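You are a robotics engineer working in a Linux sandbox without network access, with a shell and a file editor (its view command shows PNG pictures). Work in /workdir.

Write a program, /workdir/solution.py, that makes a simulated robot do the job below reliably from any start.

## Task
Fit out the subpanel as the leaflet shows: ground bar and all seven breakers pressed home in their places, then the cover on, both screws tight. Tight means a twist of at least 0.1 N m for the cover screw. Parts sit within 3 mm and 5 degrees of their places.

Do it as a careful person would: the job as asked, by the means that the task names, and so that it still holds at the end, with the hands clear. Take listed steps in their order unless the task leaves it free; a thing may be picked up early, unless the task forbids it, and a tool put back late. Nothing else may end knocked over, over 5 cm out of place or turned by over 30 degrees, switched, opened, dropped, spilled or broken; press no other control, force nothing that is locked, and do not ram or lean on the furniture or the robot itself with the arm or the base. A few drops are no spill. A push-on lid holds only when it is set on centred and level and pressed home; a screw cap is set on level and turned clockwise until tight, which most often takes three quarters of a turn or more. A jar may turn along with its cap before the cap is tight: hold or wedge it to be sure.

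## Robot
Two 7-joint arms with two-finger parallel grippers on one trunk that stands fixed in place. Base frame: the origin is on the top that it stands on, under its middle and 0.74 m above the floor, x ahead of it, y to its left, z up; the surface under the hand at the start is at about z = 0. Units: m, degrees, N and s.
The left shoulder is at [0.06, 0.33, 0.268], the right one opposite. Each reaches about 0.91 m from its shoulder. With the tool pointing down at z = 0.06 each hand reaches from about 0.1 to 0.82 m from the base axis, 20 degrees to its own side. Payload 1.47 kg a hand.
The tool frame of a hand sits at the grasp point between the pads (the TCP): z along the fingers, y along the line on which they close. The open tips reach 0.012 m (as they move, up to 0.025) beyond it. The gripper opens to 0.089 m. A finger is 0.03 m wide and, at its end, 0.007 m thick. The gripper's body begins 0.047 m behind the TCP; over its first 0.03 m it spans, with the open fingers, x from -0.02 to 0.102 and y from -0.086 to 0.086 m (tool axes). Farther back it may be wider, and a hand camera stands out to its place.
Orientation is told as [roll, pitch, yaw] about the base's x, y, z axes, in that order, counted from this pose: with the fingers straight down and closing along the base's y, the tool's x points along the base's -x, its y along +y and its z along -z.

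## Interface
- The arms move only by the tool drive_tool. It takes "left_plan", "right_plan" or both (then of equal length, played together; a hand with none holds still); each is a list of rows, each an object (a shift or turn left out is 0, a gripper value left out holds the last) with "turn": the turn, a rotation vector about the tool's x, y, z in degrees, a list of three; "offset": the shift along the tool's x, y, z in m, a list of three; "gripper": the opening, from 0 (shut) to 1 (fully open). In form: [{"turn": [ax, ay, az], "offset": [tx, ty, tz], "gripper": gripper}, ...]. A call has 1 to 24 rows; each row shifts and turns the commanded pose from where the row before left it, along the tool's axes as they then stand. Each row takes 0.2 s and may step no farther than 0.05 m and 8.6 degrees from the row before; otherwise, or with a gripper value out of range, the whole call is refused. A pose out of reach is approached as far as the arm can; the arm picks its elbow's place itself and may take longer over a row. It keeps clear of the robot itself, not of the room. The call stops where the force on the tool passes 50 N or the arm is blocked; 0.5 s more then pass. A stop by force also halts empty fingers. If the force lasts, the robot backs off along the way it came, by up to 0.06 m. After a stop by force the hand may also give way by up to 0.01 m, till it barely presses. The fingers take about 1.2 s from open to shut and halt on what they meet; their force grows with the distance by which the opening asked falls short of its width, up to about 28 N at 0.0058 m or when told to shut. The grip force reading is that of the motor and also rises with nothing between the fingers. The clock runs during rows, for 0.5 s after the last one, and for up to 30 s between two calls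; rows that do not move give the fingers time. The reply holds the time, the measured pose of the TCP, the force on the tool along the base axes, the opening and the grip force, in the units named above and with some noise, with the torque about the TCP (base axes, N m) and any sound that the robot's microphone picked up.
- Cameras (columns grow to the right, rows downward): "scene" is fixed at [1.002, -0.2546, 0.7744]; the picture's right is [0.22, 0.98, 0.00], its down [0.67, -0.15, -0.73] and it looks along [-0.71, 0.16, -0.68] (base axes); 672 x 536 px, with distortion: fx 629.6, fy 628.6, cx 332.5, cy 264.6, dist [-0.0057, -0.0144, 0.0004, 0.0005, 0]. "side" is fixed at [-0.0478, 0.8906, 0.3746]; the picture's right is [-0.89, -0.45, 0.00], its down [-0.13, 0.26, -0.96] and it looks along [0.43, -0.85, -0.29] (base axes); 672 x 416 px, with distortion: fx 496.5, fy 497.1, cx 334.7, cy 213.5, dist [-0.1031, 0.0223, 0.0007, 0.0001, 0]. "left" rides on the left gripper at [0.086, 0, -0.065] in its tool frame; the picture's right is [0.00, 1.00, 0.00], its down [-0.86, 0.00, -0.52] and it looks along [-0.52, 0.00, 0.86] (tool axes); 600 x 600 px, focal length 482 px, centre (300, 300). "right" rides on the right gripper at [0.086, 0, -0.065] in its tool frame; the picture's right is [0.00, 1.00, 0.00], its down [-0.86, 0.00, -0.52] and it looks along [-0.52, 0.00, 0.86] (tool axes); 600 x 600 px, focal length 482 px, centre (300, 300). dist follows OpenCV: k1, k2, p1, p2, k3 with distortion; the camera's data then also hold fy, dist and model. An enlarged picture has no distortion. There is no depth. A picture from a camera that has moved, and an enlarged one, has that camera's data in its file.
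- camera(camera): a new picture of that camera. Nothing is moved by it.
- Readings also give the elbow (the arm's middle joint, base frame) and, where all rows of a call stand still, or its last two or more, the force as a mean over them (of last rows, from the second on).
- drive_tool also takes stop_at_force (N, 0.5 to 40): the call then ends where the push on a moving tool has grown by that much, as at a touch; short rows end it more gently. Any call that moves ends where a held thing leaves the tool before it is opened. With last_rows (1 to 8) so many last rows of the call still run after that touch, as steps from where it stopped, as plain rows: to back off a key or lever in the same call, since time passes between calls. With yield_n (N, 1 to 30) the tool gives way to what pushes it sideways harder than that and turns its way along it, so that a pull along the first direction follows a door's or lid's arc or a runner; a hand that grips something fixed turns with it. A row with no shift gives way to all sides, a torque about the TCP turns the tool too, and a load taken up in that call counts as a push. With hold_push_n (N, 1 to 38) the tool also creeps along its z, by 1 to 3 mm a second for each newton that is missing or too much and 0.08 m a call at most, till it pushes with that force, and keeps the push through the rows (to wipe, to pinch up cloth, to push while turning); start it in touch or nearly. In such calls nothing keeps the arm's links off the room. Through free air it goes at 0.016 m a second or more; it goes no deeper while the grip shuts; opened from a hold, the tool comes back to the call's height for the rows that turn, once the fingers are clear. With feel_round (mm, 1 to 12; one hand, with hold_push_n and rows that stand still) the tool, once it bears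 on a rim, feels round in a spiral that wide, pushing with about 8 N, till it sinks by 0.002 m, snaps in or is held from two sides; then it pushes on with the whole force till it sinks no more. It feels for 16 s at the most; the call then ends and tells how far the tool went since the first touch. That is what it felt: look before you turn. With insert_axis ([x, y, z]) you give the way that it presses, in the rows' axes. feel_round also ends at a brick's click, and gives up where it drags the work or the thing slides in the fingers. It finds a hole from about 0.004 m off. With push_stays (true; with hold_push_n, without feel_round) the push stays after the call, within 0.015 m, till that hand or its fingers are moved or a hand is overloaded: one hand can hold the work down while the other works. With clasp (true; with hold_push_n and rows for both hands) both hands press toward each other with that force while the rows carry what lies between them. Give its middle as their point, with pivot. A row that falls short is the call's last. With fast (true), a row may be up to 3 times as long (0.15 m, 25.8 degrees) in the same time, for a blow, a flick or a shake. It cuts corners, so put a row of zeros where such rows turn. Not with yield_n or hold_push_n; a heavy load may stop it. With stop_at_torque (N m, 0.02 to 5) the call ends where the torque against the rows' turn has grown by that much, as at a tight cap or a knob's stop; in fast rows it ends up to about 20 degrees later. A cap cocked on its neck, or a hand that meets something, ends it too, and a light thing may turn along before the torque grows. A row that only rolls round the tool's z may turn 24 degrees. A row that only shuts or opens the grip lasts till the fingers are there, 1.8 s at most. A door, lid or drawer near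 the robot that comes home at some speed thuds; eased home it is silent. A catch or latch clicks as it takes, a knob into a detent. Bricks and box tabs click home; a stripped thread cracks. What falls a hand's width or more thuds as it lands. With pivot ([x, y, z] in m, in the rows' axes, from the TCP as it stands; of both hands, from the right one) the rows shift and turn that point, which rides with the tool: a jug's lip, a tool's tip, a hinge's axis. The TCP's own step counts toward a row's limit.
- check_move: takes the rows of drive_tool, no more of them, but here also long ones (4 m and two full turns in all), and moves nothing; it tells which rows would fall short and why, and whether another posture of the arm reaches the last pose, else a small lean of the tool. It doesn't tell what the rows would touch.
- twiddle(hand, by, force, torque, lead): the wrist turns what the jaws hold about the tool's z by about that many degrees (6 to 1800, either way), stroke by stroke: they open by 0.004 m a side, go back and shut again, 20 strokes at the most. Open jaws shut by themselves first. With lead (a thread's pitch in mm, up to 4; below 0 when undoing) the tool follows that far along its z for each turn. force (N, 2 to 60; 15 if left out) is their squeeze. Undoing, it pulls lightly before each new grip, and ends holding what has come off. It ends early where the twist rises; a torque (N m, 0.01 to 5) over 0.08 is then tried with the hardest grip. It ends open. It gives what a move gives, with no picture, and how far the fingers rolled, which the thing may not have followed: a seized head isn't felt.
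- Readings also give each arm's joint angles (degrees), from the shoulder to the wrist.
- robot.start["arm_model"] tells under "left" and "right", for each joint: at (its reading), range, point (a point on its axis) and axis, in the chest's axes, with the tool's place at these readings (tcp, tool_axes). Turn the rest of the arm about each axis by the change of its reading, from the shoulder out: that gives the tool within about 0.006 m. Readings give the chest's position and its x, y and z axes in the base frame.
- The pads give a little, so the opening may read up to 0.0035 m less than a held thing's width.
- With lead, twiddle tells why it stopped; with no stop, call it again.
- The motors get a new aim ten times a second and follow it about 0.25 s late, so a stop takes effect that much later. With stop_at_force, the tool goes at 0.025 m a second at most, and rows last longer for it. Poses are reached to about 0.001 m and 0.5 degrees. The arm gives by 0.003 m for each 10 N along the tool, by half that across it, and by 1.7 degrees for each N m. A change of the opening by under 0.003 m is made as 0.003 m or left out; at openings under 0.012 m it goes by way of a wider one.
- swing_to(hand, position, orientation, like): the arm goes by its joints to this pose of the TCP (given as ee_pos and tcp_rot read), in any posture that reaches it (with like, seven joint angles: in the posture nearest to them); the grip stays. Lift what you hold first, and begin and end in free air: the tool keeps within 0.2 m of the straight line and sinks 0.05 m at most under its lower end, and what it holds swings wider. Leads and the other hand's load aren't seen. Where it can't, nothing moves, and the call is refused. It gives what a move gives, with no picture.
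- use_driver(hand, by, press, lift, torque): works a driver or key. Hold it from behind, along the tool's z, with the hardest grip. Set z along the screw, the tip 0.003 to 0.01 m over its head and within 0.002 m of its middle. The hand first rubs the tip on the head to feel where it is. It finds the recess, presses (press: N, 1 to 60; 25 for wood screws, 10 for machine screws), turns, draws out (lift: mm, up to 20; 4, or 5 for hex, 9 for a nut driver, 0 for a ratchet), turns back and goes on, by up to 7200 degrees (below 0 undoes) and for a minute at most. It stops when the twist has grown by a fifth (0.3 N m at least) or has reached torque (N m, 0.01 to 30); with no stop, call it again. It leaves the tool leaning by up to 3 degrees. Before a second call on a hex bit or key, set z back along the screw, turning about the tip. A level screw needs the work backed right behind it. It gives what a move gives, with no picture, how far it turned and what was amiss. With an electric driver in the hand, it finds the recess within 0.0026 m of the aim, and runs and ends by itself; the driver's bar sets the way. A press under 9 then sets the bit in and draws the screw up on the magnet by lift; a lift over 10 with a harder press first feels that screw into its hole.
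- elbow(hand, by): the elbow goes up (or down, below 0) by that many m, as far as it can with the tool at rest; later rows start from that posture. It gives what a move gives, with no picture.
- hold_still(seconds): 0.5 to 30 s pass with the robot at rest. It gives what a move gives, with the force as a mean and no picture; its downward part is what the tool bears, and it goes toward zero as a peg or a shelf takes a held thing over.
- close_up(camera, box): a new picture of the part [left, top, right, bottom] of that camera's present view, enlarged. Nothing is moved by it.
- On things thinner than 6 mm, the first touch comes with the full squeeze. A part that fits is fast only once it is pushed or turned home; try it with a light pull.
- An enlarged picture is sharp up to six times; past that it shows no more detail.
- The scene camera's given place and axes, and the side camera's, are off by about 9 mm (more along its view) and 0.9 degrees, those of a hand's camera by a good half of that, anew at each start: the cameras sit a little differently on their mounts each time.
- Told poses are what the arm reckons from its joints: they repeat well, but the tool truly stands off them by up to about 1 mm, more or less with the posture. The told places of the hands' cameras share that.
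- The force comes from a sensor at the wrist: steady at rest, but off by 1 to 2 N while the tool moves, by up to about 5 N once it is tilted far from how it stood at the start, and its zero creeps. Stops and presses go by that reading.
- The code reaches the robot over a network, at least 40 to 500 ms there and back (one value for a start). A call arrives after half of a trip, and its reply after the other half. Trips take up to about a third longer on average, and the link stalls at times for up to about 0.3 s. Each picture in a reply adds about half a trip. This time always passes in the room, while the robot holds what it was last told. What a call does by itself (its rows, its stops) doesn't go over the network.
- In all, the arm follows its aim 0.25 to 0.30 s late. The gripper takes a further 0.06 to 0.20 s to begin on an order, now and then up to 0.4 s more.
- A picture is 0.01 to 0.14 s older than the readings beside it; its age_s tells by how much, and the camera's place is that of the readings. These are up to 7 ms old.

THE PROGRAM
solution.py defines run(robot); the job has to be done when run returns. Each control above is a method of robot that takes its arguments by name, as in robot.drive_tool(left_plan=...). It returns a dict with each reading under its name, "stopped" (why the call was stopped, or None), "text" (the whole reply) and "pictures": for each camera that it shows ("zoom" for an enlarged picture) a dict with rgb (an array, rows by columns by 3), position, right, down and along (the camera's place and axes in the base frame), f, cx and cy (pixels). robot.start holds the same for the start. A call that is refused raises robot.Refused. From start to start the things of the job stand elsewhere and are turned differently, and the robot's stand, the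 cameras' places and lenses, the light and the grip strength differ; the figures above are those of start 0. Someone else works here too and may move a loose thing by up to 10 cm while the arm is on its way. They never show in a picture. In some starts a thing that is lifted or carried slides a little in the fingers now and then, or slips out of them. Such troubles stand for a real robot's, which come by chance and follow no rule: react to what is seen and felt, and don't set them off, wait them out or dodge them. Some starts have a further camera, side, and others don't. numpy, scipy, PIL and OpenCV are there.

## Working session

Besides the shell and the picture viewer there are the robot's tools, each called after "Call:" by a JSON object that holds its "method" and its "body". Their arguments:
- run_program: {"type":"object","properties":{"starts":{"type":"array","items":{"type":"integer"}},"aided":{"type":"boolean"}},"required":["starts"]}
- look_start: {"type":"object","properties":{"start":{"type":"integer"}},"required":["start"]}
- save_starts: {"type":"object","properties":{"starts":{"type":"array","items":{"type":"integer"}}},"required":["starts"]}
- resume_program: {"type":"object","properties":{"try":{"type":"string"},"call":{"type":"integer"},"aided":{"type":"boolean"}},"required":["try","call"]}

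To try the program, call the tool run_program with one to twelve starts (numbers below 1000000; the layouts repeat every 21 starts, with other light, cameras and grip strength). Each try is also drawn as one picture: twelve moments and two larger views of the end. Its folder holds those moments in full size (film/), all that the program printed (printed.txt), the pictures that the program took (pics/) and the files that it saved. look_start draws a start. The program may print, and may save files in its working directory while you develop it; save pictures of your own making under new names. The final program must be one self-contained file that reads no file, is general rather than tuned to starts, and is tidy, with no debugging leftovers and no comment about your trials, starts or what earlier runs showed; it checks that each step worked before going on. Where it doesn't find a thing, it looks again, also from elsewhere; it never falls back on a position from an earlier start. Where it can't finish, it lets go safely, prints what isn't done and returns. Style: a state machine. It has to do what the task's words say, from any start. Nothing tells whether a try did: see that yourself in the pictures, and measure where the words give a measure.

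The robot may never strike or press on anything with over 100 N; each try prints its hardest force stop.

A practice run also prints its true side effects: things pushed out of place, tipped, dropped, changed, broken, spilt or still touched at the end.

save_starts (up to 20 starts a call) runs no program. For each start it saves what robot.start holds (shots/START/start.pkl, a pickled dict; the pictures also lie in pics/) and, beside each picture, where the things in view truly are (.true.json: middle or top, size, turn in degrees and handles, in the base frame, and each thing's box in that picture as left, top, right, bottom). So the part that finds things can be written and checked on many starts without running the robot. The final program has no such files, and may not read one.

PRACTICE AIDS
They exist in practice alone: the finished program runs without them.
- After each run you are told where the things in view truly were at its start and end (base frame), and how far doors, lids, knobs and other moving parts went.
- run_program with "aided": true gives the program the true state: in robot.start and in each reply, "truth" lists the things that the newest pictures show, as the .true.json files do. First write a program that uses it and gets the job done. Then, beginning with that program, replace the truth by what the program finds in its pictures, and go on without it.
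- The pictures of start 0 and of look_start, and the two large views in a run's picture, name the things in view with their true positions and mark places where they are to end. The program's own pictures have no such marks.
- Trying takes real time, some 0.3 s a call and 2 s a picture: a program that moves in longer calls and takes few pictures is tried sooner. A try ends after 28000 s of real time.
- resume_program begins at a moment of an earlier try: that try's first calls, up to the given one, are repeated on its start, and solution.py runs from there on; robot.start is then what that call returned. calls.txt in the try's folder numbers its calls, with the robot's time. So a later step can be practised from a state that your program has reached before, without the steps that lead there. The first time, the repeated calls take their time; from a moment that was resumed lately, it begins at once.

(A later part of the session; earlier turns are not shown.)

```bash
cd /workdir/dev/src; cat 42_search.py 45_world.py 48_grasps.py
```

```text
# ------------------------------------------------------------------------------------------------
# Searching pictures for things
# ------------------------------------------------------------------------------------------------

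class TopView:
    """A level grid over an area ([low, high] in x and y), onto which pictures are laid."""

    def __init__(self, area, height, cell):
        self.origin, self.cell = np.r_[area[0], height], cell
        self.size = tuple(np.round((np.asarray(area[1]) - area[0]) / cell).astype(int).tolist())

    def points(self, columns, rows):
        return self.origin + self.cell * np.stack([columns, rows, 0 * rows], -1)

    def lay(self, shot, image, blockers):
        """The image on the grid, and where on it no blocker is in front or behind."""
        camera = shot.camera
        lens = np.array([[shot.focal, 0, shot.centre[0] - 0.5], [0, shot.focal, shot.centre[1] - 0.5], [0, 0, 1]])
        grid = np.array([(self.cell, 0, 0), (0, self.cell, 0), self.origin - camera[:3, 3]]).T
        image = blurred(image, 0.4 * self.cell * shot.focal / max(camera[2, 3] - self.origin[2], 0.1))
        laid = cv2.warpPerspective(image, lens @ camera[:3, :3].T @ grid, self.size,
                                   flags=cv2.INTER_LINEAR | cv2.WARP_INVERSE_MAP, borderMode=cv2.BORDER_REPLICATE)
        stride = max(4 * MM / self.cell, 1.0)
        probes = self.points(*np.meshgrid(*(np.linspace(0, n - 1, int(n / stride)) for n in self.size)))
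        pixels = shot.project(probes)
        seen = shot.inside(pixels, 4)
        seen[seen] = shot.sees(shot.on_level(pixels[seen], 0.5 * MM), blockers)
        return laid, cv2.resize(seen.astype(np.float32), self.size) > 0.9


def screw_outline():
    """Its ends count most, as they tell a screw from a piece of a screwdriver's shaft."""
    corner = np.array([(-12, -2.5), (8, -2.5), (7.7, -5.2), (12, -5.2), (12, 5.2), (7.7, 5.2), (8, 2.5), (-12, 2.5)])
    corner = np.c_[corner, np.full(8, 5.5)] * MM
    spacings = np.array([2, 1, 2, 1.2, 2, 1, 2, 0.6]) * MM
    return np.vstack([line_marks(a, b, spacing, np.cross((0, 0, 1), b - a) / np.linalg.norm(b - a))
                      for a, b, spacing in zip(corner, np.roll(corner, -1, 0), spacings)])


class Outline(NamedTuple):
    """How a kind of thing is told from above."""
    marks: np.ndarray       # its level edges, with the way to the side where `feature` is higher
    cell: float
    yaws: range
    least: float            # the score from which a match counts
    lies: tuple = ()        # (axis upward, added yaw) of the poses that are then fitted and compared
    feature: str = "cool"


OUTLINES = {
    "panel": Outline(rectangle_marks(-82, 82, -135, 135, 58, 10, 1), 5 * MM, range(0, 180, 3), 0.45,
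                     (("+z", 0), ("+z", 180))),
    "cover": Outline(np.vstack([rectangle_marks(-86, 86, -139, 139, 2, 10, 1),
                                rectangle_marks(-21.7, 21.7, -112.5, 112.5, 2, 10, -1)]), 5 * MM, range(0, 180, 3), 0.45,
                     (("+z", 0), ("+z", 180))),
    "bar": Outline(rectangle_marks(-7, 7, -55, 55, 13, 4, 1), 2.5 * MM, range(0, 180, 4), 0.65,
                   (("+z", 0), ("-z", 0), ("+x", 0), ("-x", 0))),
    "screw": Outline(screw_outline(), 1.2 * MM, range(0, 360, 10), 0.6),
    "leaflet": Outline(line_marks((0, -0.21, 0), (0, 0.21, 0), 8 * MM, (1, 0, 0)), 5 * MM, range(-30, 31), 0.75),
    "block": Outline(np.vstack([rectangle_marks(-45, 45, -16, 16, 14, 5, 1), circle_marks(-22, 0, 14, 3.5, 12, -1),
                                circle_marks(22, 0, 14, 3.5, 12, -1)]), 2 * MM, range(0, 180, 5), 0.55, (), "bright"),
}


def match_outline(outline, shots, area, blockers, count):
    """The best places, as (score, x, y, yaw), where the pictures show this outline."""
    marks, cell = outline.marks, outline.cell
    reach = int(np.linalg.norm(marks[:, :2], axis=1).max() / cell) + 2
    view = TopView(area + [[-reach * cell], [reach * cell]], marks[0, 2], cell)
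    total, views = 0, 0
    for shot in shots:
        laid, seen = view.lay(shot, getattr(shot, outline.feature), blockers)
        slope = np.dstack(np.gradient(blurred(laid, 0.7))[::-1])
        total += seen[..., None] * slope / np.sqrt((slope ** 2).sum(-1, keepdims=True) + 0.03 ** 2)
        views += seen[..., None]
    field = (total / np.maximum(views, 1)).astype(np.float32)
    best, best_yaw = -1.0, 0
    for yaw in outline.yaws:
        spin = turn("z", yaw)[:2, :2].T
        columns, rows = np.round(marks[:, :2] @ spin / cell).astype(int).T + reach
        kernel = np.zeros((2 * reach + 1, 2 * reach + 1, 2), np.float32)
        np.add.at(kernel, (rows, columns), marks[:, 6:8] @ spin / len(marks))
        score = cv2.matchTemplate(field, kernel, cv2.TM_CCORR)
        best, best_yaw = np.maximum(score, best), np.where(score > best, yaw, best_yaw)
    found = []
    while len(found) < count and best.max() > outline.least:
        row, column = np.unravel_index(best.argmax(), best.shape)
        x, y, _ = view.points(column + reach, row + reach)
        found.append((float(best[row, column]), x, y, float(best_yaw[row, column])))
        cv2.circle(best, (int(column), int(row)), reach, -1.0, -1)
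    return found


def ramp(value, width):
    return np.clip(value / width, -1, 1)


def breaker_evidence(shot, colour):
    """For each pixel, from -1 to 1: is it a breaker's dark body, and is it a cap of this colour?"""
    red, green, blue = np.moveaxis(shot.level, -1, 0)
    tests = {"red": (red - green - 0.55, 0.5 - green + blue), "yellow": (2 * green - red - blue - 0.45, red - green + 0.1),
             "blue": (blue - red - 0.38, blue - green - 0.12), "green": (green - red - 0.22, green - blue - 0.1)}
    cap = ramp(np.minimum(*tests[colour]), 0.1)
    body = ramp(shot.inky - np.percentile(shot.inky[::4, ::4], 25) - 0.75, 0.35)
    return np.dstack([np.minimum(body, -cap), cap])


def silhouette(shape, T, shot, view, origin, size):
    """Where a breaker's dark parts and its cap would show on a patch of the grid."""
    mask = np.zeros((size, size, 2), np.float32)
    corners = shot.on_level(shot.project(apply(T, corners_of(shape.boxes))), view.origin[2])
    corners = np.round(16 * ((corners - view.origin)[..., :2] / view.cell - origin)).astype(np.int32)
    eye_height = (shot.camera[:3, 3] - T[:3, 3]) @ T[:3, 2]
    for k in np.argsort(-np.abs(np.clip(eye_height, *shape.boxes[:, :, 2].T) - eye_height)):
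        cv2.fillConvexPoly(mask, cv2.convexHull(corners[k]), (0, 1) if k == 1 else (1, 0), shift=4)
    return mask


def agreement(colour, T, shots, blockers):
    """From -1 to 1: how well the pictures' colours bear out a breaker at this pose."""
    shape = SHAPES[colour]
    middle = apply(T, shape.middle)
    view = TopView(middle[:2] + [[-0.07], [0.07]], middle[2], 1 * MM)
    total, area = np.zeros(2), np.zeros(2)
    for shot in shots:
        laid, seen = view.lay(shot, breaker_evidence(shot, colour), blockers)
        mask = silhouette(shape, T, shot, view, 0, len(laid)) * seen[..., None]
        total += (mask * laid).sum((0, 1))
        area += mask.sum((0, 1))
    return total / np.maximum(area, 300)


def rough_breakers(colour, cap, shot, blockers, count=3):
    """The resting poses that best explain the colours round a cap seen at this place."""
    shape, size, slack = SHAPES[colour], 72, 6
    view = TopView(cap[:2] + [[-0.084], [0.084]], cap[2], 2 * MM)
    laid, seen = view.lay(shot, breaker_evidence(shot, colour), blockers)
    laid = laid * seen[..., None] * np.float32((1, 3))
    found = []
    for up, yaws in (("-y", 360), ("+z", 180), ("+x", 360)):
        lies = []
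        for yaw in range(0, yaws, 10):
            T = shape.resting(up, yaw=yaw)
            centre = apply(T, shape.boxes[1].mean(0))
            T = shift(*shot.on_level(shot.project(cap), centre[2]) - centre) @ T
            scores = cv2.matchTemplate(laid, silhouette(shape, T, shot, view, slack, size), cv2.TM_CCORR)
            _, score, _, place = cv2.minMaxLoc(scores)
            lies.append((score, shift(*(np.array(place) - slack) * view.cell) @ T))
        found += [lie for k, lie in enumerate(lies) if lie[0] >= max(lies[k - 1][0], lies[(k + 1) % len(lies)][0])]
    return [T for _, T in sorted(found, key=lambda lie: -lie[0])[:count]]


def find_breakers(colour, shots, area, others):
    """The poses of the breakers of this colour that rest in the area."""
    shape, blockers = SHAPES[colour], Solids(others)
    view = TopView(area, 0.025, 2 * MM)
    caps = []
    for shot in shots:
        laid, seen = view.lay(shot, breaker_evidence(shot, colour)[..., 1], blockers)
        _, _, stats, centres = cv2.connectedComponentsWithStats(np.uint8(seen & (laid > 0)))
        caps += [(view.points(*centre), shot) for cells, centre in zip(stats[1:, 4], centres[1:]) if 60 < cells < 1500]
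    found = []
    for cap, shot in sorted(caps, key=lambda c: np.linalg.norm(c[1].project(c[0]) - c[1].size / 2)):
        if Solids([(T, shape.boxes) for T in found]).hide(shot.on_level(shot.project(cap[None]), 0), shot.camera[:3, 3])[0]:
            continue
        witnesses = [s for s in shots if s.sees(cap[None], blockers)[0]]
        fits = [fit(shape, T, witnesses, others=others, radii=NEAR) for T in rough_breakers(colour, cap, shot, blockers)]
        T, share = max(fits, key=lambda result: result[1])
        colours = agreement(colour, T, witnesses, blockers)
        if share + colours.min() / 2 > 0.62:
            found.append(T)
    return found


def search(kind, shots, area, others, count=1):
    """The things of this kind that the pictures show in the area, the clearest first."""
    shape, outline = SHAPES[kind], OUTLINES.get(kind)
    if outline is None:
        poses = find_breakers(kind, shots, area, others)
    else:
        poses = []
        for _, x, y, yaw in match_outline(outline, shots, area, Solids(others), count + 2 * bool(outline.lies)):
            lies = [shape.resting(up, x, y, yaw + more) for up, more in outline.lies]
            T, share = best_fit(shape, lies, shots, others) if lies else (shape.resting("+z", x, y, yaw), 1.0)
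            if share > outline.least:
                poses.append(T)
    things = [Thing(kind, T) for T in poses[:count]]
    for thing in things:
        thing.settle(shots, others)
    return things


def clutter_near(place, shot, known):
    """Boxes round whatever the picture shows near this place that is neither bench nor a known thing."""
    view = TopView(place[:2] + [[-0.11], [0.11]], 1 * MM, 2 * MM)
    laid, seen = view.lay(shot, np.dstack([shot.inky, shot.level[..., 0] - shot.bright, shot.bright]), Solids(known))
    seen = cv2.erode(np.uint8(seen), np.ones((5, 5)))
    if not seen.any():
        return []
    inky, redness, bright = np.moveaxis(laid - np.median(laid[seen > 0], axis=0), -1, 0)
    foreign = seen * np.uint8((inky > 0.6) | ((redness > 0.35) & (bright > -0.8)))
    _, labels, stats, _ = cv2.connectedComponentsWithStats(foreign)
    foreign *= stats[labels, 4] > 18
    thick = cv2.morphologyEx(foreign, cv2.MORPH_OPEN, np.ones((7, 7)))
    boxes = []
    for mask, height in ((foreign - thick, 0.013), (thick, 0.033)):
        for row, cells in enumerate(np.maximum(mask[0::2], mask[1::2])):
            for first, last in np.flatnonzero(np.diff(np.r_[0, cells, 0])).reshape(-1, 2):
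                corners = view.points(np.array([first, last]) - 0.5, 2 * row + np.array([-0.5, 1.5]))
                boxes.append(np.c_[corners[:, :2], (0, height)])
    return boxes


# ------------------------------------------------------------------------------------------------
# What is known of the bench
# ------------------------------------------------------------------------------------------------

def column(radius, low, high):
    """Three boxes that enclose an upright cylinder (mm)."""
    return np.array([box_mm(-a * radius, a * radius, -b * radius, b * radius, low, high)
                     for a, b in ((1, 0.5), (0.5, 1), (0.87, 0.87))])


def slab(height):
    return np.eye(4), [box_mm(-400, 1100, -1400, 1400, -100, height / MM)]


TRUNK = [(np.eye(4), np.vstack([column(50, 0, 75), [box_mm(-110, 85, -30, 30, 70, 125)]])),
         (shift(z=0.1) @ turn("y", -12), column(26, 0, 900))]
ARM_BASE = np.vstack([column(64, 0, 15), column(52, 0, 150), column(44, 150, 340), [box_mm(-105, 0, -35, 35, 0, 75)]])
SHOULDER = column(105, 160, 380)


class World:
    def __init__(self, shoulders):
        self.robot = TRUNK + [(shift(*shoulder[:2]), ARM_BASE) for shoulder in shoulders]
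        self.panel = self.leaflet = None
        self.loose = []

    def things(self):
        return [thing for thing in (self.panel, self.leaflet) if thing] + self.loose

    def all_of(self, kind):
        return [thing for thing in self.loose if thing.kind == kind]

    def work_area(self):
        y = self.panel.T[1, 3]
        return np.array([(-0.04, y - 0.5), (0.71, y + 0.55)])

    def blockers(self, without=None):
        """What may stand between a camera and the bench."""
        return self.robot + [thing.solid for thing in self.things() if thing is not without]

    def keep_out(self):
        """Space that belongs to the neighbouring work, or that has not been looked at yet."""
        if self.leaflet is None:
            return [box_mm(0, 1100, -1400, 1400, 0, 150), box_mm(470, 1100, -1400, 1400, 0, 270)]
        y = self.panel.T[1, 3] / MM
        return [box_mm(730, 1100, -1400, y + 280, 0, 250), box_mm(130, 730, -1400, y - 530, 0, 150),
                box_mm(500, 730, -1400, y - 480, 0, 270)]

    def obstacles(self, without=None):
        return [(np.eye(4), self.keep_out())] + self.blockers(without)



# ------------------------------------------------------------------------------------------------
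# The ways to hold each part
# ------------------------------------------------------------------------------------------------

class Grasp(NamedTuple):
    G: np.ndarray           # the tool's pose in the thing's frame
    width: float
    cost: float = 0.0
    play: float = 0.014     # by how much the fingers open beyond the width
    slack: float = 0.004    # by how much a good hold may differ from the width

    @property
    def opening(self):
        return min(self.width + self.play, OPEN)


def pinches(closing, width, centre, approaches, depths, cost=0.0, aside=0.0):
    """Grasps across an axis, in mm and degrees, with the camera on either side.

    The `approaches` are turns about that axis, counted from straight down (from y, if it is z).
    The tips end `depths` past the centre and `aside` from it. A shallower hold costs more.
    """
    y, first = np.eye(3)["xyz".index(closing)], np.array((0, 1, 0) if closing == "z" else (0, 0, -1))
    grasps = []
    for angle, depth in itertools.product(approaches, depths):
        z = turn(closing, angle)[:3, :3] @ first
        x = np.cross(y, z)
        G = pose(np.array([x, y, z]).T, (np.array(centre) + depth * z + aside * x) * MM - tip_reach(width * MM) * z)
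        grasps += [Grasp(G @ turn("z", way), width * MM, cost + 0.3 * depths.index(depth)) for way in (0, 180)]
    return grasps


def breaker_grasps(shape):
    """Final: by the ends of the cap, tips on the shoulders and clear of the slot before."""
    thickness = np.ptp(shape.bounds[:, 1]) / MM
    final = pinches("x", 40, (0, -3.5, 45.2), [0], [0])
    sideways = [angle + lean for angle in (90, 270) for lean in (0, -15, 15, -30, 30, -45, 45)]
    upright = [angle + lean for angle in (0, 180) for lean in (0, -15, 15, -30, 30)]
    others = (pinches("x", 74, (0, 0, 23), [0, 180] + sideways, [2, -3, -thickness / 4 - 2])
              + pinches("y", thickness, (0, 0, 23), range(0, 360, 30), [0, -10])
              + pinches("z", 59.8, (14, 0, 29.9), [0, 180], [2, -3], 1.0)
              + [grasp for x in (-37, 37) for grasp in pinches("z", 45, (x, 0, 22.5), upright, [2, -3], 2.0)])
    return final, others


def low_pinches(lying, place, yaws, width, cost, slack=0.004):
    """Grasps for a tight spot: the lowest corners of the leaning fingers take a lying thing at `place` (mm)."""
    grasps = []
    for yaw, (lean, aside), way in itertools.product(yaws, ((0, 5), (15, 6), (30, 2.5), (44, 0)), (0, 180)):
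        T = (shift(place[0] * MM, place[1] * MM, 1.2 * MM) @ turn("z", yaw) @ shift(x=aside * MM) @ turn("y", lean)
             @ shift(x=-15 * MM, z=tip_reach(width * MM)) @ turn("z", way) @ DOWN)
        grasps.append(Grasp(inverse(lying) @ T, width * MM, cost, slack=slack))
    return grasps


def bar_grasps(shape):
    """Final: by its top alone, since the fingers are too thick to follow it down beside the panel's wall."""
    final = pinches("x", 12, (0, 0, 8.5), [0], [0])
    others = pinches("x", 12, (0, 0, 8), [90, 270], [-33], 1.0) + pinches("z", 16, (0, 0, 8), [0, 180], [-33], 1.0)
    for y in (0, -20, 20, -38, 38):
        others += pinches("x", 12, (0, y, 8), [0, 180], [6], abs(y) / 70)
        others += pinches("z", 16, (0, y, 8), [90, 270], [4.3], abs(y) / 70)
    for (up, width), end in itertools.product((("+z", 12), ("-z", 12), ("+x", 16), ("-x", 16)), (-1, 1)):
        others += low_pinches(shape.resting(up), (0, 47 * end), [90 * end], width, 3.0)
    return final, others


def screw_grasps(shape):
    """It is picked by the head with the shank standing out, taken by the shank, then by the head from behind.

    All three close the same way, since a head that is taken askew stays askew.
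    """
    final = pinches("y", 10.5, (0, 0, 15), [0], [0])
    others = pinches("y", 5.2, (0, 0, 10), [180], [0])
    for lean in (0, 10, 20):
        others += pinches("y", 10.5, (0, 0, 22), [-81.3 - lean], [4.5, 3.6, 2.7], lean / 20, -10.5)
    lying = shape.resting("+z")
    for place, yaws, width, cost in (((10, 0), (0, 180), 10.5, 1.0), ((-3, 0), (0, 180), 5.2, 1.5),
                                     ((0, 0), (90, 270), 24, 1.5), ((4, 0), (-25, 25, 155, 205), 18, 3.0)):
        others += low_pinches(lying, place, yaws, width, cost, max(width - 3, 3) * MM)
    return final, others


DRAWN_BACK = np.array([shift(z=-z) for z in (0, 0.012, 0.025, 0.045)])


class Holds:
    """A part's grasps: the `final` ones in which it can be fitted, and the `others`."""

    def __init__(self, shape, final, others=(), give=0.005):
        own = Solids([(np.eye(4), shape.boxes)])
        self.final, self.give = final, give
        self.others = [grasp for grasp in others
                       if own.gap_to_boxes(grasp.G @ DRAWN_BACK, hand_boxes(grasp.width + 2 * MM)).min() > 0]

    def is_final(self, grasp):
        """Whether this is a final grasp, even if the part has slid out of it by up to `give`."""
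        tips = shift(z=tip_reach(grasp.width))
        offsets = [inverse(final.G @ tips) @ grasp.G @ tips for final in self.final]
        return any(np.hypot(*T[:2, 3]) < 7 * MM and -self.give < T[2, 3] < 4 * MM and angle_between(T, np.eye(4)) < 12
                   for T in offsets)


def beside(held, grasps, gap=3 * MM):
    """Those grasps that the other hand can take while one holds, and that let that one draw back."""
    staying = Solids([(held.G, hand_boxes(held.width))])
    leaving = Solids([(held.G @ back, hand_boxes(held.opening)) for back in DRAWN_BACK])
    free = []
    for (width, opening), alike in itertools.groupby(grasps, lambda grasp: (grasp.width, grasp.opening)):
        alike = list(alike)
        poses = np.array([grasp.G for grasp in alike])
        coming = staying.gap_to_boxes((poses[:, None] @ DRAWN_BACK).reshape(-1, 4, 4), hand_boxes(opening), 2 * gap)
        gaps = np.hstack([coming.reshape(len(alike), -1), leaving.gap_to_boxes(poses, hand_boxes(width), 2 * gap)])
        free += itertools.compress(alike, gaps.min(1) > gap)
    return free


HOLDS = {colour: Holds(SHAPES[colour], *breaker_grasps(SHAPES[colour]), give=0.009) for colour in BREAKERS}
HOLDS["bar"] = Holds(SHAPES["bar"], *bar_grasps(SHAPES["bar"]))
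HOLDS["screw"] = Holds(SHAPES["screw"], *screw_grasps(SHAPES["screw"]))
HOLDS["cover"] = Holds(SHAPES["cover"], [grasp for lean in (0, -15, 15, -30, 30) for grasp in pinches(
    "x", 13.5, (45, 0, 7.5 + 13 * np.sin(np.radians(abs(lean)))), [lean], [0], abs(lean) / 15)], give=0.009)
```

```bash
cd /workdir/dev/src; cat 50_hand.py 55_mover.py 56_worker.py
```

```text
# ------------------------------------------------------------------------------------------------
# The robot's controls
# ------------------------------------------------------------------------------------------------

class Setback(Exception):
    """A step did not work as planned; the state machine looks again and tries anew."""


class Refusal(Setback):
    """The robot has refused a call, and nothing has moved."""


class Link:
    """Calls the robot and keeps its latest readings."""

    def __init__(self, robot):
        self.robot = robot
        self.readings = dict(robot.start)
        self.snaps = 0      # how often something was heard to snap home

    def call(self, control, **arguments):
        try:
            reply = getattr(self.robot, control)(**arguments)
        except self.robot.Refused as refusal:
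            raise Refusal(f"{control} was refused: {refusal}") from None
        if "time_s" in reply:
            self.readings = reply
        self.snaps += any(line.startswith("heard") and ("snap" in line or "click" in line) for line in reply["text"].splitlines())
        return reply


class Hand:
    """One arm with its gripper and camera."""

    def __init__(self, link, name):
        self.link, self.name = link, name
        self.arm = Arm(name, link.robot.start)
        self.mount = CAMERA_MOUNT.copy()

    def reading(self, key):
        return np.array(self.link.readings[f"{self.name}_{key}"], float)

    @property
    def tool(self):
        return shift(*self.reading("ee_pos")) @ turn("xyz", self.reading("tcp_rot")) @ DOWN

    @property
    def q(self):
        return np.radians(self.reading("joint angles"))

    @property
    def opening(self):
        return float(self.reading("opening"))

    def drive(self, rows, **options):
        return self.link.call("drive_tool", **{f"{self.name}_plan": rows}, **options)

    def line(self, target, step=0.03, **options):
        """Move the tool straight to the target. Gives the reason if the move was stopped."""
        here, rows = self.tool, []
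        count = int(max(distance(here, target) / step, angle_between(here, target) / 7.5)) + 1
        for a, b in itertools.pairwise(between(here, target, k / count) for k in range(count + 1)):
            move = inverse(a) @ b
            spin = Rotation.from_matrix(move[:3, :3]).as_rotvec(degrees=True)
            rows.append({"offset": move[:3, 3].tolist(), "turn": spin.tolist()})
        for first in range(0, len(rows), 24):
            stopped = self.drive(rows[first:first + 24], **options)["stopped"]
            if stopped:
                return stopped
        return None

    def swing(self, q):
        """Go to a posture by the joints."""
        T = self.arm.layout(q[None])[0][0]
        angles = Rotation.from_matrix((T @ DOWN)[:3, :3]).as_euler("xyz", degrees=True)
        stopped = self.link.call("swing_to", hand=self.name, position=T[:3, 3].tolist(),
                                 orientation=angles.tolist(), like=np.degrees(q).tolist())["stopped"]
        if stopped:
            raise Setback(f"the {self.name} arm was stopped on its way: {stopped}")

    def grip(self, opening):
        return self.drive([{"gripper": float(np.clip(opening / OPEN, 0, 1))}])

    def rest(self, seconds=0.5):
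        return self.link.call("hold_still", seconds=seconds)

    def in_view(self):
        """Parts of the robot, other than the fingers, that may show in a picture."""
        return []

    def look(self, at=None, span=None):
        """A picture; with `at` and `span` (m), enlarged round that place."""
        if at is not None:
            local = apply(inverse(self.tool @ self.mount), at)
            focal = self.link.robot.start["pictures"][self.name]["f"]
            half = float(np.clip(focal * span / 2 / local[2], 50, 300))
            middle = np.clip(300 + focal * local[:2] / local[2], half, 600 - half)
            box = np.round(np.r_[middle - half, middle + half]).astype(int).tolist()
            picture = self.link.call("close_up", camera=self.name, box=box)["pictures"]["zoom"]
        else:
            picture = self.link.call("camera", camera=self.name)["pictures"][self.name]
        return Shot(picture, self, self.reading("ee_pos"), self.opening, self.in_view())


# ------------------------------------------------------------------------------------------------
# Free postures, and ways between them
# ------------------------------------------------------------------------------------------------

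MARGIN = 0.03       # the gap kept from everything on the way


class Mover(Hand):
    """A hand that plans its own way past what stands on the bench and past its partner."""

    def __init__(self, link, name):
        super().__init__(link, name)
        self.world = self.partner = None
        self.load = self.grasp = None
        self.dice = np.random.default_rng(0)

    def links(self, q):
        centres, radius = self.arm.layout(q[None])[1][0], self.arm.ball_radius
        return np.eye(4), np.stack([centres - 0.9 * radius[:, None], centres + 0.9 * radius[:, None]], 1)

    def body(self, q=None):
        tool = self.tool if q is None else self.arm.layout(q[None])[0][0]
        held = [(tool @ inverse(self.grasp.G), self.load.shape.boxes)] if self.load else []
        return [self.links(self.q if q is None else q), (tool, hand_boxes(self.opening)), *held]

    def in_view(self):
        return [self.links(self.q), *self.partner.body()[:2]]

    def room(self, *more, floor=0.04, without=None):
        """What this arm keeps clear of. Small things may lie anywhere on the bench, hence the floor."""
        shoulder = shift(*self.partner.arm.shoulder[:2]), SHOULDER
        return Solids([*self.world.obstacles(without), shoulder, slab(floor), *more])

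    def arm_gap(self, q, room):
        """For each posture, how near the arm's links come to the room or to its own hand."""
        T, balls = self.arm.layout(q)
        radius = self.arm.ball_radius
        upper = np.einsum("nki,nij->nkj", balls[:, :6] - T[:, None, :3, 3], T[:, :3, :3])
        own = Solids([(np.eye(4), hand_boxes(OPEN)[:-1])]).gap_to_points(upper) - radius[:6] + 0.02
        return np.hstack([room.gap_to_points(balls[:, 3:]) - radius[3:], own]).min(1)

    def hand_gap(self, T, room, opening=None):
        """For each pose of the tool, how near the hand and its load come to the room."""
        gaps = [room.gap_to_boxes(T, hand_boxes(self.opening if opening is None else opening))]
        if self.load:
            gaps.append(room.gap_to_boxes(T @ inverse(self.grasp.G), self.load.shape.boxes))
        return np.hstack(gaps).min(1)

    def clearance(self, q, room):
        return np.minimum(self.arm_gap(q, room), self.hand_gap(self.arm.layout(q)[0], room))

    def postures(self, targets, room, then=None):
        """For each target the easiest posture with the arm clear, and its cost (infinite if there is none).

        With `then`, the arm also has to get from there to these poses.
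        """
        swivels = (0, 0.7, -0.7, 1.4, -1.4)
        q = np.vstack([self.arm.seeds(np.asarray(targets), swivel) for swivel in swivels])
        cost, first = np.zeros(len(q)), None
        for goals in (targets,) if then is None else (targets, then):
            q, reached = self.arm.solve(np.tile(goals, (len(swivels), 1, 1)), q)
            gaps = self.arm_gap(q, room)
            strain = self.arm.strain(q) + 30 * np.maximum(MARGIN - gaps, 0)
            cost = np.maximum(cost, np.where(reached & (gaps > 0.008), strain, np.inf))
            first = q if first is None else first
        cost = (cost + 0.08 * np.linalg.norm(first - self.q, axis=1)).reshape(len(swivels), -1)
        best = cost.argmin(0), np.arange(len(targets))
        return first.reshape(len(swivels), -1, 7)[best], cost[best]

    def route(self, goal, room, shunned):
        """Postures to swing through: the shortest chain of free legs that does not set out for a `shunned` one."""
        ends = np.array([self.q, goal])
        tools = self.arm.layout(ends)[0]
        end_gaps = self.clearance(ends, room)

        def free(a, b):
            q = np.linspace(a, b, int(np.abs(a - b).max() / 0.05) + 3)
            away = np.linalg.norm(self.arm.layout(q)[0][:, None, :3, 3] - tools[:, :3, 3], axis=2)
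            needed = np.minimum(end_gaps - 0.3 * np.abs(end_gaps) - 0.002 + 0.2 * away, MARGIN).min(1)
            return (self.clearance(q, room) >= needed).all()

        if not shunned and free(*ends):
            return [goal]
        drawn_back = [move for T in tools for back in (0.06, 0.15) for move in (T @ shift(z=-back), raised(T, back))]
        stops = self.arm.solve(np.array(drawn_back), np.repeat(ends, 4, axis=0))[0]
        blends = ends[0] + self.dice.random((80, 1)) * (ends[1] - ends[0]) + self.dice.normal(0, 0.35, (80, 7))
        stops = np.vstack([stops, np.clip(blends - (0, 0.4, 0, 0, 0, 0, 0), *(self.arm.limits.T * 0.95))])
        usable = self.arm.strain(stops) < max(self.arm.strain(ends).max() + 1, 5)
        nodes = np.vstack([ends, stops[usable & (self.clearance(stops, room) > min(end_gaps.min(), MARGIN))]])
        length = np.linalg.norm(nodes[:, None] - nodes, axis=2) + 0.5
        for stop in shunned:
            length[0, np.abs(nodes - stop).max(1) < 0.5 * np.abs(ends[0] - stop).max()] = 0
        checked = set()
        while len(checked) < 250:
            before = dijkstra(length, indices=0, return_predecessors=True)[1]
            if before[1] < 0:
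                break
            chain = [1]
            while chain[0] != 0:
                chain.insert(0, before[chain[0]])
            for leg in zip(chain, chain[1:]):
                if leg not in checked:
                    checked.add(leg)
                    if not free(*nodes[list(leg)]):
                        length[leg] = 0
                        break
            else:
                return list(nodes[chain[1:]])
        return None

    def pieces(self, start, end):
        """The stops that cut a leg into pieces that swing_to takes as straight enough."""
        path = np.linspace(start, end, 13)
        points = self.arm.layout(path)[0][:, :3, 3]
        bow = np.linalg.norm(points - np.linspace(points[0], points[-1], 13), axis=1).max()
        if bow > 0.15 or min(points[0, 2], points[-1, 2]) - points[:, 2].min() > 0.035:
            return self.pieces(start, path[6]) + self.pieces(path[6], end)
        return [end]

    def follow(self, leg):
        """Swing along one leg. False if the arm has taken up another posture on the way."""
        for stop in self.pieces(self.q, leg):
            self.swing(stop)
            if np.abs(self.q - stop).max() > 0.7:
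                return False
        return True

    def travel(self, goal, meeting=False):
        """Go to a posture. Unless the hands are to meet, the partner makes way if it has to."""
        target, shunned = self.arm.layout(goal[None])[0][0], []
        crowded = self.clearance(goal[None], Solids(self.partner.body()))[0] < MARGIN
        for _ in range(5):
            if crowded and not meeting:
                self.partner.park()
            chain = self.route(goal, self.room(*self.partner.body()), shunned)
            crowded = not chain
            for leg in chain or ():
                try:
                    if not self.follow(leg):
                        break
                except Refusal:
                    crowded, shunned = True, shunned + [leg]
                    break
            if distance(self.tool, target) < 5 * MM and angle_between(self.tool, target) < 3:
                return
        raise Refusal(f"the {self.name} arm finds no free way")

    def park(self):
        side = np.sign(self.arm.shoulder[1])
        place = shift(0.3, side * 0.55, 0.36) @ turn("z", 180 + side * 40) @ DOWN
        if distance(self.tool, place) > 0.02:
            self.travel(self.postures([place], Solids())[0][0], meeting=True)

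    def viewpoint(self, target, away, slants=(0, 15, -15, 31, 45), yaws=range(0, 360, 30), wanted=None):
        """The cost of the best posture from which the camera looks at the target, and that posture.

        A slant is the camera's angle from the vertical; the first one listed is preferred. The
        more of the `wanted` points are in view, the better.
        """
        choices = list(itertools.product(yaws, slants))
        cameras = np.array([shift(*target) @ turn("z", yaw) @ turn("y", CAMERA_LEAN - slant) @ DOWN
                            @ pose(CAMERA_MOUNT[:3, :3]) @ shift(z=-away) for yaw, slant in choices])
        tools, room = cameras @ inverse(CAMERA_MOUNT), self.room()
        q, cost = self.postures(tools, room)
        cost[self.hand_gap(tools, room, OPEN) < MARGIN / 2] = np.inf
        wanted = target + 0.03 * (CORNERS[::2] - (0.5, 0.5, 0)) if wanted is None else wanted
        for k in np.flatnonzero(np.isfinite(cost)):
            local = apply(inverse(cameras[k]), wanted)
            blockers = Solids(self.world.blockers() + [self.links(q[k]), (tools[k], finger_boxes(OPEN)[:4])])
            seen = (np.abs(local[:, :2]).max(1) < 0.58 * local[:, 2]) & ~blockers.hide(wanted, cameras[k, :3, 3])
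            cost[k] += 6 * (1 - seen.mean()) + ((choices[k][1] - slants[0]) / 22) ** 2
        return cost.min(), q[cost.argmin()]


# ------------------------------------------------------------------------------------------------
# Handling things
# ------------------------------------------------------------------------------------------------

SLIDES = [np.eye(4), shift(z=5 * MM), shift(x=5 * MM), shift(x=-5 * MM), shift(z=-5 * MM), shift(z=10 * MM),
          turn("y", 10), turn("y", -10)]


class Worker(Mover):
    """A hand that closes in on things, holds them and lets them go."""

    def __init__(self, link, name):
        super().__init__(link, name)
        self.way_out = None     # the pose to which it draws back from close quarters
        self.holding_at = 0.0

    @property
    def held(self):
        """The pose of the load."""
        return self.tool @ inverse(self.grasp.G)

    def look_at(self, thing):
        """A picture of the thing, enlarged if the thing is small."""
        return self.look(thing.middle, 0.09) if thing.kind == "screw" else self.look()

    def reach(self, target, within, **options):
        """Move straight, and once more if the arm's friction has left it short. Gives the reason of a stop."""
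        stopped = self.line(target, **options)
        if not stopped and distance(self.tool, target) > within:
            stopped = self.line(target, **options)
        return stopped

    def move(self, target, within=3 * MM, **options):
        stopped = self.reach(target, within, **options)
        if stopped or distance(self.tool, target) > 5 * MM:
            raise Setback(f"the {self.name} hand was stopped: {stopped or 'it is out of reach'}")

    def adjust(self, target, within=0.4 * MM):
        """A small move that should touch nothing."""
        if distance(self.tool, target) > 0.035 or angle_between(self.tool, target) > 20:
            raise Setback(f"the {self.name} hand is too far from where it should be")
        self.move(target, within, stop_at_force=12.0)

    def steady(self, target, points, within):
        """The joints come to rest a little off. Move again until these points of the load are over their places."""
        points = apply(inverse(self.grasp.G), points)
        for _ in range(20):
            if np.abs(apply(self.tool, points) - apply(target, points))[:, :2].max() < within:
                break
            self.line(shift(*self.dice.normal(0, 0.2 * MM, 3)) @ target, stop_at_force=12.0)

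    def feel(self, target, force=4.0, step=4 * MM):
        """Go gently towards the target until something is touched. Gives the way that is left."""
        self.reach(target, 0.6 * MM, step=step, stop_at_force=force)
        return distance(self.tool, target)

    def close_in(self, start, target):
        """Go from the start of a straight approach to its end, and remember the way out."""
        self.way_out = self.tool
        self.adjust(start, 2 * MM)
        self.way_out = start
        if self.feel(target) > 2 * MM:
            raise Setback(f"something is in the way of the {self.name} hand")

    def back_out(self):
        way_out, self.way_out = self.way_out, None
        if way_out is not None:
            self.move(way_out)

    def close_on(self, thing, grasp):
        """Close with full force, but no farther: if the thing slips, the fingers should not catch it by a corner."""
        self.grip(grasp.width - grasp.slack - 3.5 * MM)
        if abs(self.opening - grasp.width) > grasp.slack:
            closed_to = self.opening
            self.grip(grasp.opening)
            raise Setback(f"the {self.name} hand has missed the {thing.name} and closed to {closed_to / MM:.0f} mm")
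        self.load, self.grasp, self.holding_at = thing, grasp, self.opening

    def still_holds(self):
        return self.opening > max(self.holding_at - 4 * MM, 2 * MM)

    def let_go(self):
        """Open and draw back. Gives the thing that was held."""
        thing, grasp = self.load, self.grasp
        thing.T = self.held
        self.load = self.grasp = None
        self.grip(grasp.opening)
        self.back_out()
        return thing

    def locate_load(self, shot):
        """The load's pose by a picture. It is sought farther off only if it is not where it should be."""
        thing, shape = self.load, self.load.shape
        if not self.still_holds():
            raise Setback(f"the {thing.name} has left the {self.name} hand")
        pads = self.tool @ shift(z=tip_reach(self.opening) - 5 * MM)
        skew = 3.0 if thing.kind == "screw" else 0.6
        others = [self.world.panel.solid]
        if thing.kind == "screw" and (shot.hand is not self or self.opening < 8 * MM):
            return self.held        # too little of it shows
        thing.T, share = fit(shape, self.held, [shot], spread(1, 1, 1, skew, 1.5, skew), pads, NEAR, others)
        needed = max(share + 0.12, 0.55)
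        for slide in SLIDES if share < 0.75 else ():
            start = pads @ slide @ inverse(pads) @ self.held
            T, found = fit(shape, start, [shot], spread(3, 1, 3, skew, 5, skew), pads, WIDE, others)
            if found > needed:
                thing.T, share, needed = T, found, found + 0.03
        if share < 0.35:
            thing.T = self.held
        elif share > 0.6:
            thing.settle([shot], others)
        return thing.T

    def measure_grasp(self, viewer=None):
        """See, by its own camera or by the viewer's, how the load sits between the fingers. Gives the picture."""
        self.load.T = self.held
        shot = (viewer or self).look_at(self.load)
        self.grasp = self.grasp._replace(G=inverse(self.locate_load(shot)) @ self.tool)
        return shot

    def press(self, until):
        """Push along the tool, harder if need be, until that many snaps have been heard. Then ease off."""
        for force in (30.0, 38.0, 38.0):
            self.drive([{}] * 8, hold_push_n=force)
            if self.link.snaps >= until:
                break
        self.drive([{}] * 6, hold_push_n=2.0)
```

```bash
cd /workdir/dev/src; cat 58_plans.py 59_survey.py
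```

```text
# ------------------------------------------------------------------------------------------------
# Choosing how to pick a thing up, and where the hands meet to pass it on
# ------------------------------------------------------------------------------------------------

HOVER = 0.06        # how far from a grasp the hand stops for its last look
APPROACH = 0.085    # and how far above a seat


class Plan(NamedTuple):
    cost: float
    hand: Mover
    grasp: Grasp
    posture: np.ndarray
    seat: np.ndarray = None


def cheapest(plans, what):
    best = min(plans, key=lambda plan: plan.cost, default=None)
    if best is None or not np.isfinite(best.cost):
        raise Setback(f"there is no way to {what}")
    return best


def ways_to_seat(hand, step, grasps):
    """Plans that bring a part, held in one of these grasps, to its seat."""
    options = [(grasp, step.seat @ step.entry @ turn("z", yaw)) for grasp in grasps for yaw in step.yaws]
    targets, room = np.array([hand.world.panel.T @ seat @ grasp.G for grasp, seat in options]), hand.room(floor=0)
    postures, strains = hand.postures(raised(targets, APPROACH), room, targets)
    gaps = Solids([hand.world.panel.solid]).gap_to_boxes(targets, hand_boxes(grasps[0].width))[:, 2:].min(1)
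    return [Plan(grasp.cost + strain, hand, grasp, q, seat)
            for (grasp, seat), strain, q, gap in zip(options, strains, postures, gaps) if np.isfinite(strain) and gap > 0]


class Handling:
    """For one step: the grasps in which each hand can fit the part, and those from which it can take one."""

    def __init__(self, step, hands, fitters):
        self.holds, self.finals, self.vices = HOLDS[step.kind], {}, {}
        for hand in hands:
            plans = ways_to_seat(hand, step, self.holds.final) if hand in fitters else []
            best = {id(plan.grasp): plan for plan in sorted(plans, key=lambda plan: -plan.cost)}.values()
            self.finals[hand] = [plan.grasp._replace(cost=plan.cost) for plan in best]
            self.vices[hand] = [grasp for grasp in self.holds.others if beside(grasp, self.finals[hand])]

    def onward(self, hand, grasp):
        """The grasps that the partner may take next, and the handovers that are then still to come."""
        finals = beside(grasp, self.finals[hand.partner])
        if finals:
            return finals, 0
        fitter = hand if self.finals[hand] else hand.partner
        return beside(grasp, self.vices[fitter]), 1 if fitter is hand else 2

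    def effort(self, hand, grasp):
        """The cost of all that lies between this grasp and the seat."""
        for final in self.finals[hand]:
            if final.G is grasp.G:
                return final.cost
        grasps, more = self.onward(hand, grasp)
        return grasp.cost + (1.3 * (1 + more) + min(grasp.cost for grasp in grasps) + 0.5 * more if grasps else 8)


def ways_to_pick(hand, thing, clutter, handling):
    """Plans for the grasps that the hand can lower onto the thing."""
    room, litter = hand.room(floor=-0.05, without=thing), Solids([(np.eye(4), clutter)])
    options = []
    for grasp in handling.holds.final + handling.holds.others:
        T = thing.T @ grasp.G
        lean = tilt_of(T @ DOWN)
        if lean > 47 or apply(T, corners_of(finger_boxes(grasp.width)))[..., 2].min() < 0.6 * MM:
            continue
        effort = None
        for narrow in (0.0, 0.006):
            tried = grasp._replace(play=grasp.play - narrow)
            boxes = hand_boxes(tried.opening)
            gap = room.gap_to_boxes(np.array([T, raised(T, HOVER / 2), raised(T, HOVER)]), boxes).min()
            if gap > 1.5 * MM:
                effort = effort or handling.effort(hand, grasp)
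                tight = 250 * (narrow + max(0.008 - gap, 0)) + 5 * (litter.gap_to_boxes(T[None], boxes).min() < 1.5 * MM)
                options.append((effort + lean / 20 + tight, tried))
    if not options:
        return []
    targets = np.array([thing.T @ grasp.G for _, grasp in options])
    postures, strains = hand.postures(raised(targets, HOVER), hand.room(floor=0), targets)
    return [Plan(cost + strain, hand, grasp, q) for (cost, grasp), strain, q in zip(options, strains, postures)]


def plan_meeting(giver, taker, grasps):
    """The giver's posture and the taker's plan for passing the load on with one of these grasps."""
    world, dice, count = giver.world, giver.dice, 30000
    giver_room, taker_room = giver.room(), taker.room()
    choice = dice.integers(len(grasps), size=count)
    places = np.tile(np.eye(4), (count, 1, 1))
    places[:, :3, :3] = Rotation.random(count, dice).as_matrix()
    places[:, :3, 3] = dice.uniform((0.2, -0.3, 0.12), (0.45, 0.3, 0.3), (count, 3))
    gives, takes = places @ giver.grasp.G, places @ np.array([grasp.G for grasp in grasps])[choice]

    # Should the load slip, it had better fall a short way, and onto the bench beside the panel.
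    aside = np.abs(apply(inverse(world.panel.T), places[:, :3, 3])[:, 1])
    cost = np.array([grasp.cost for grasp in grasps])[choice] + 5 * places[:, 2, 3] + 2 * ((aside < 0.19) | (aside > 0.42))
    rough = cost.copy()
    for hand, T in ((giver, gives), (taker, takes)):
        wrist = T[:, :3, 3] - 0.25 * T[:, :3, 2]
        rough += 8 * np.linalg.norm(wrist - (0.33, 0.75 * hand.arm.shoulder[1], 0.36), axis=1)
    keep = np.argsort(rough)[:1000]
    gaps = np.minimum(giver.hand_gap(gives[keep], giver_room), taker.hand_gap(takes[keep], taker_room, OPEN))
    keep = keep[gaps > MARGIN / 2][:120]
    gives, takes, back = gives[keep], takes[keep], shift(z=-HOVER)
    giving, giver_strain = giver.postures(gives, giver_room, gives @ back)
    taking, taker_strain = taker.postures(takes @ back, taker_room, takes)
    cost = cost[keep] + giver_strain + taker_strain
    for k in np.argsort(cost)[:np.isfinite(cost).sum()]:
        closed_in = taker.arm.solve(takes[k:k + 1], taking[k:k + 1])[0]
        if min(taker.arm_gap(closed_in, Solids(giver.body(giving[k])))[0],
               giver.arm_gap(giving[k:k + 1], Solids(taker.body(closed_in[0])))[0]) > MARGIN / 2:
            return giving[k], Plan(cost[k], taker, grasps[choice[keep[k]]], taking[k])
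    raise Setback("the hands find no place to meet")


def places_to_set_down(hand):
    """Poses of the tool, with postures above them, that lay the load down in the open; the best first."""
    world, shape, G = hand.world, hand.load.shape, hand.grasp.G
    upright = (turn("z", 180) @ DOWN @ inverse(G))
    upright = shift(*-apply(upright, shape.middle)) @ upright
    upright = raised(upright, -min(apply(upright, corners_of(shape.boxes))[..., 2].min(),
                                   apply(upright @ G, corners_of(finger_boxes(hand.opening)))[..., 2].min()))
    lies = [T for T in (shape.resting(up) for up in shape.ups) if tilt_of(T @ G @ DOWN) < 55]
    lying = min(lies, key=lambda T: tilt_of(T @ G @ DOWN), default=upright)
    low, high = world.work_area()
    spots = np.mgrid[0.2:0.56:0.03, low[1] + 0.1:high[1] - 0.1:0.03, 0.03:0.04].reshape(3, -1).T
    room = hand.room(floor=-0.2)
    cost = 4 * np.linalg.norm(spots - hand.tool[:3, 3], axis=1) + 60 * np.maximum(0.09 + shape.radius - room.gap_to_points(spots), 0)
    places = []
    while len(places) < 6 and np.isfinite(cost.min()):
        spot = spots[cost.argmin()]
        cost[np.linalg.norm(spots - spot, axis=1) < 0.05] = np.inf
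        targets = np.array([shift(*spot[:2]) @ turn("z", yaw) @ lying @ G for yaw in range(0, 360, 30)])
        postures, strains = hand.postures(raised(targets, HOVER + 0.02), room, targets)
        strains[hand.hand_gap(targets, room, hand.grasp.opening) < 0.01] = np.inf
        if np.isfinite(strains.min()):
            places.append((targets[strains.argmin()], postures[strains.argmin()]))
    return places


# ------------------------------------------------------------------------------------------------
# Looking round
# ------------------------------------------------------------------------------------------------

def go_and_see(hands, target, away, **options):
    """Bring the camera that gets there best to a view of the target. Gives its hand, or None."""
    views = [(*hand.viewpoint(np.asarray(target, float), away, **options), hand) for hand in hands]
    for cost, posture, hand in sorted(views, key=lambda view: view[0]):
        with contextlib.suppress(Refusal):
            if np.isfinite(cost):
                hand.travel(posture)
                return hand
    return None


class Survey:
    """Pictures of the work area, each taken where most is still unseen, beginning near `first`."""

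    def __init__(self, world, hands, first=None):
        self.world, self.hands, self.shots = world, hands, []
        low, high = world.work_area()
        grid = np.mgrid[low[0]:high[0]:0.03, low[1]:high[1]:0.03].reshape(2, -1).T
        self.points = np.c_[grid, np.full(len(grid), 4 * MM)]
        self.near = np.abs(grid[:, None] - grid).max(-1) < 0.2
        self.need = np.ones(len(grid))
        if first is not None:
            self.need += 20 * (np.linalg.norm(grid - first[:2], axis=1) < 0.13)

    def extend(self):
        """Take the next picture. False once there is no more to see."""
        blockers = Solids(self.world.blockers())
        above = self.points + np.arange(0, 0.27, 0.03)[:, None, None] * (0, 0, 1)
        self.need[blockers.gap_to_points(above).min(0) < 8 * MM] = 0
        while True:
            gain = self.near @ self.need
            if gain.max() < 6:
                return False
            group = self.near[gain.argmax()] & (self.need > 0)
            target = np.average(self.points[group], axis=0, weights=self.need[group])
            self.need[group] *= 0.4
            hand = go_and_see(self.hands, target, 0.45, wanted=self.points[group])
            if hand:
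                self.shots.append(hand.look())
                self.need[self.shots[-1].sees(self.points, blockers, 25)] = 0
                return True


CALIBRATION_VIEWS = (((0, 0, 0), 0.40, 180, 0), ((0, -0.07, 0), 0.36, 200, -10), ((-0.015, 0.06, 0), 0.34, 180, 25),
                     ((0, 0, 0), 0.36, 90, -5), ((0, 0, 0), 0.34, -100, 35))       # target, distance, yaw, slant


def views_of_panel(hand):
    """Pictures of the panel from different sides, slants and distances."""
    panel, shots = hand.world.panel.T, []
    ahead = heading(panel[:3, 3] - hand.arm.shoulder)
    for target, away, yaw, slant in CALIBRATION_VIEWS:
        if go_and_see([hand], apply(panel, target), away, slants=slant + np.array([0, 12, -12, 24]),
                      yaws=ahead + yaw + np.array([0, 15, -15])):
            shots.append(hand.look())
    return shots
```

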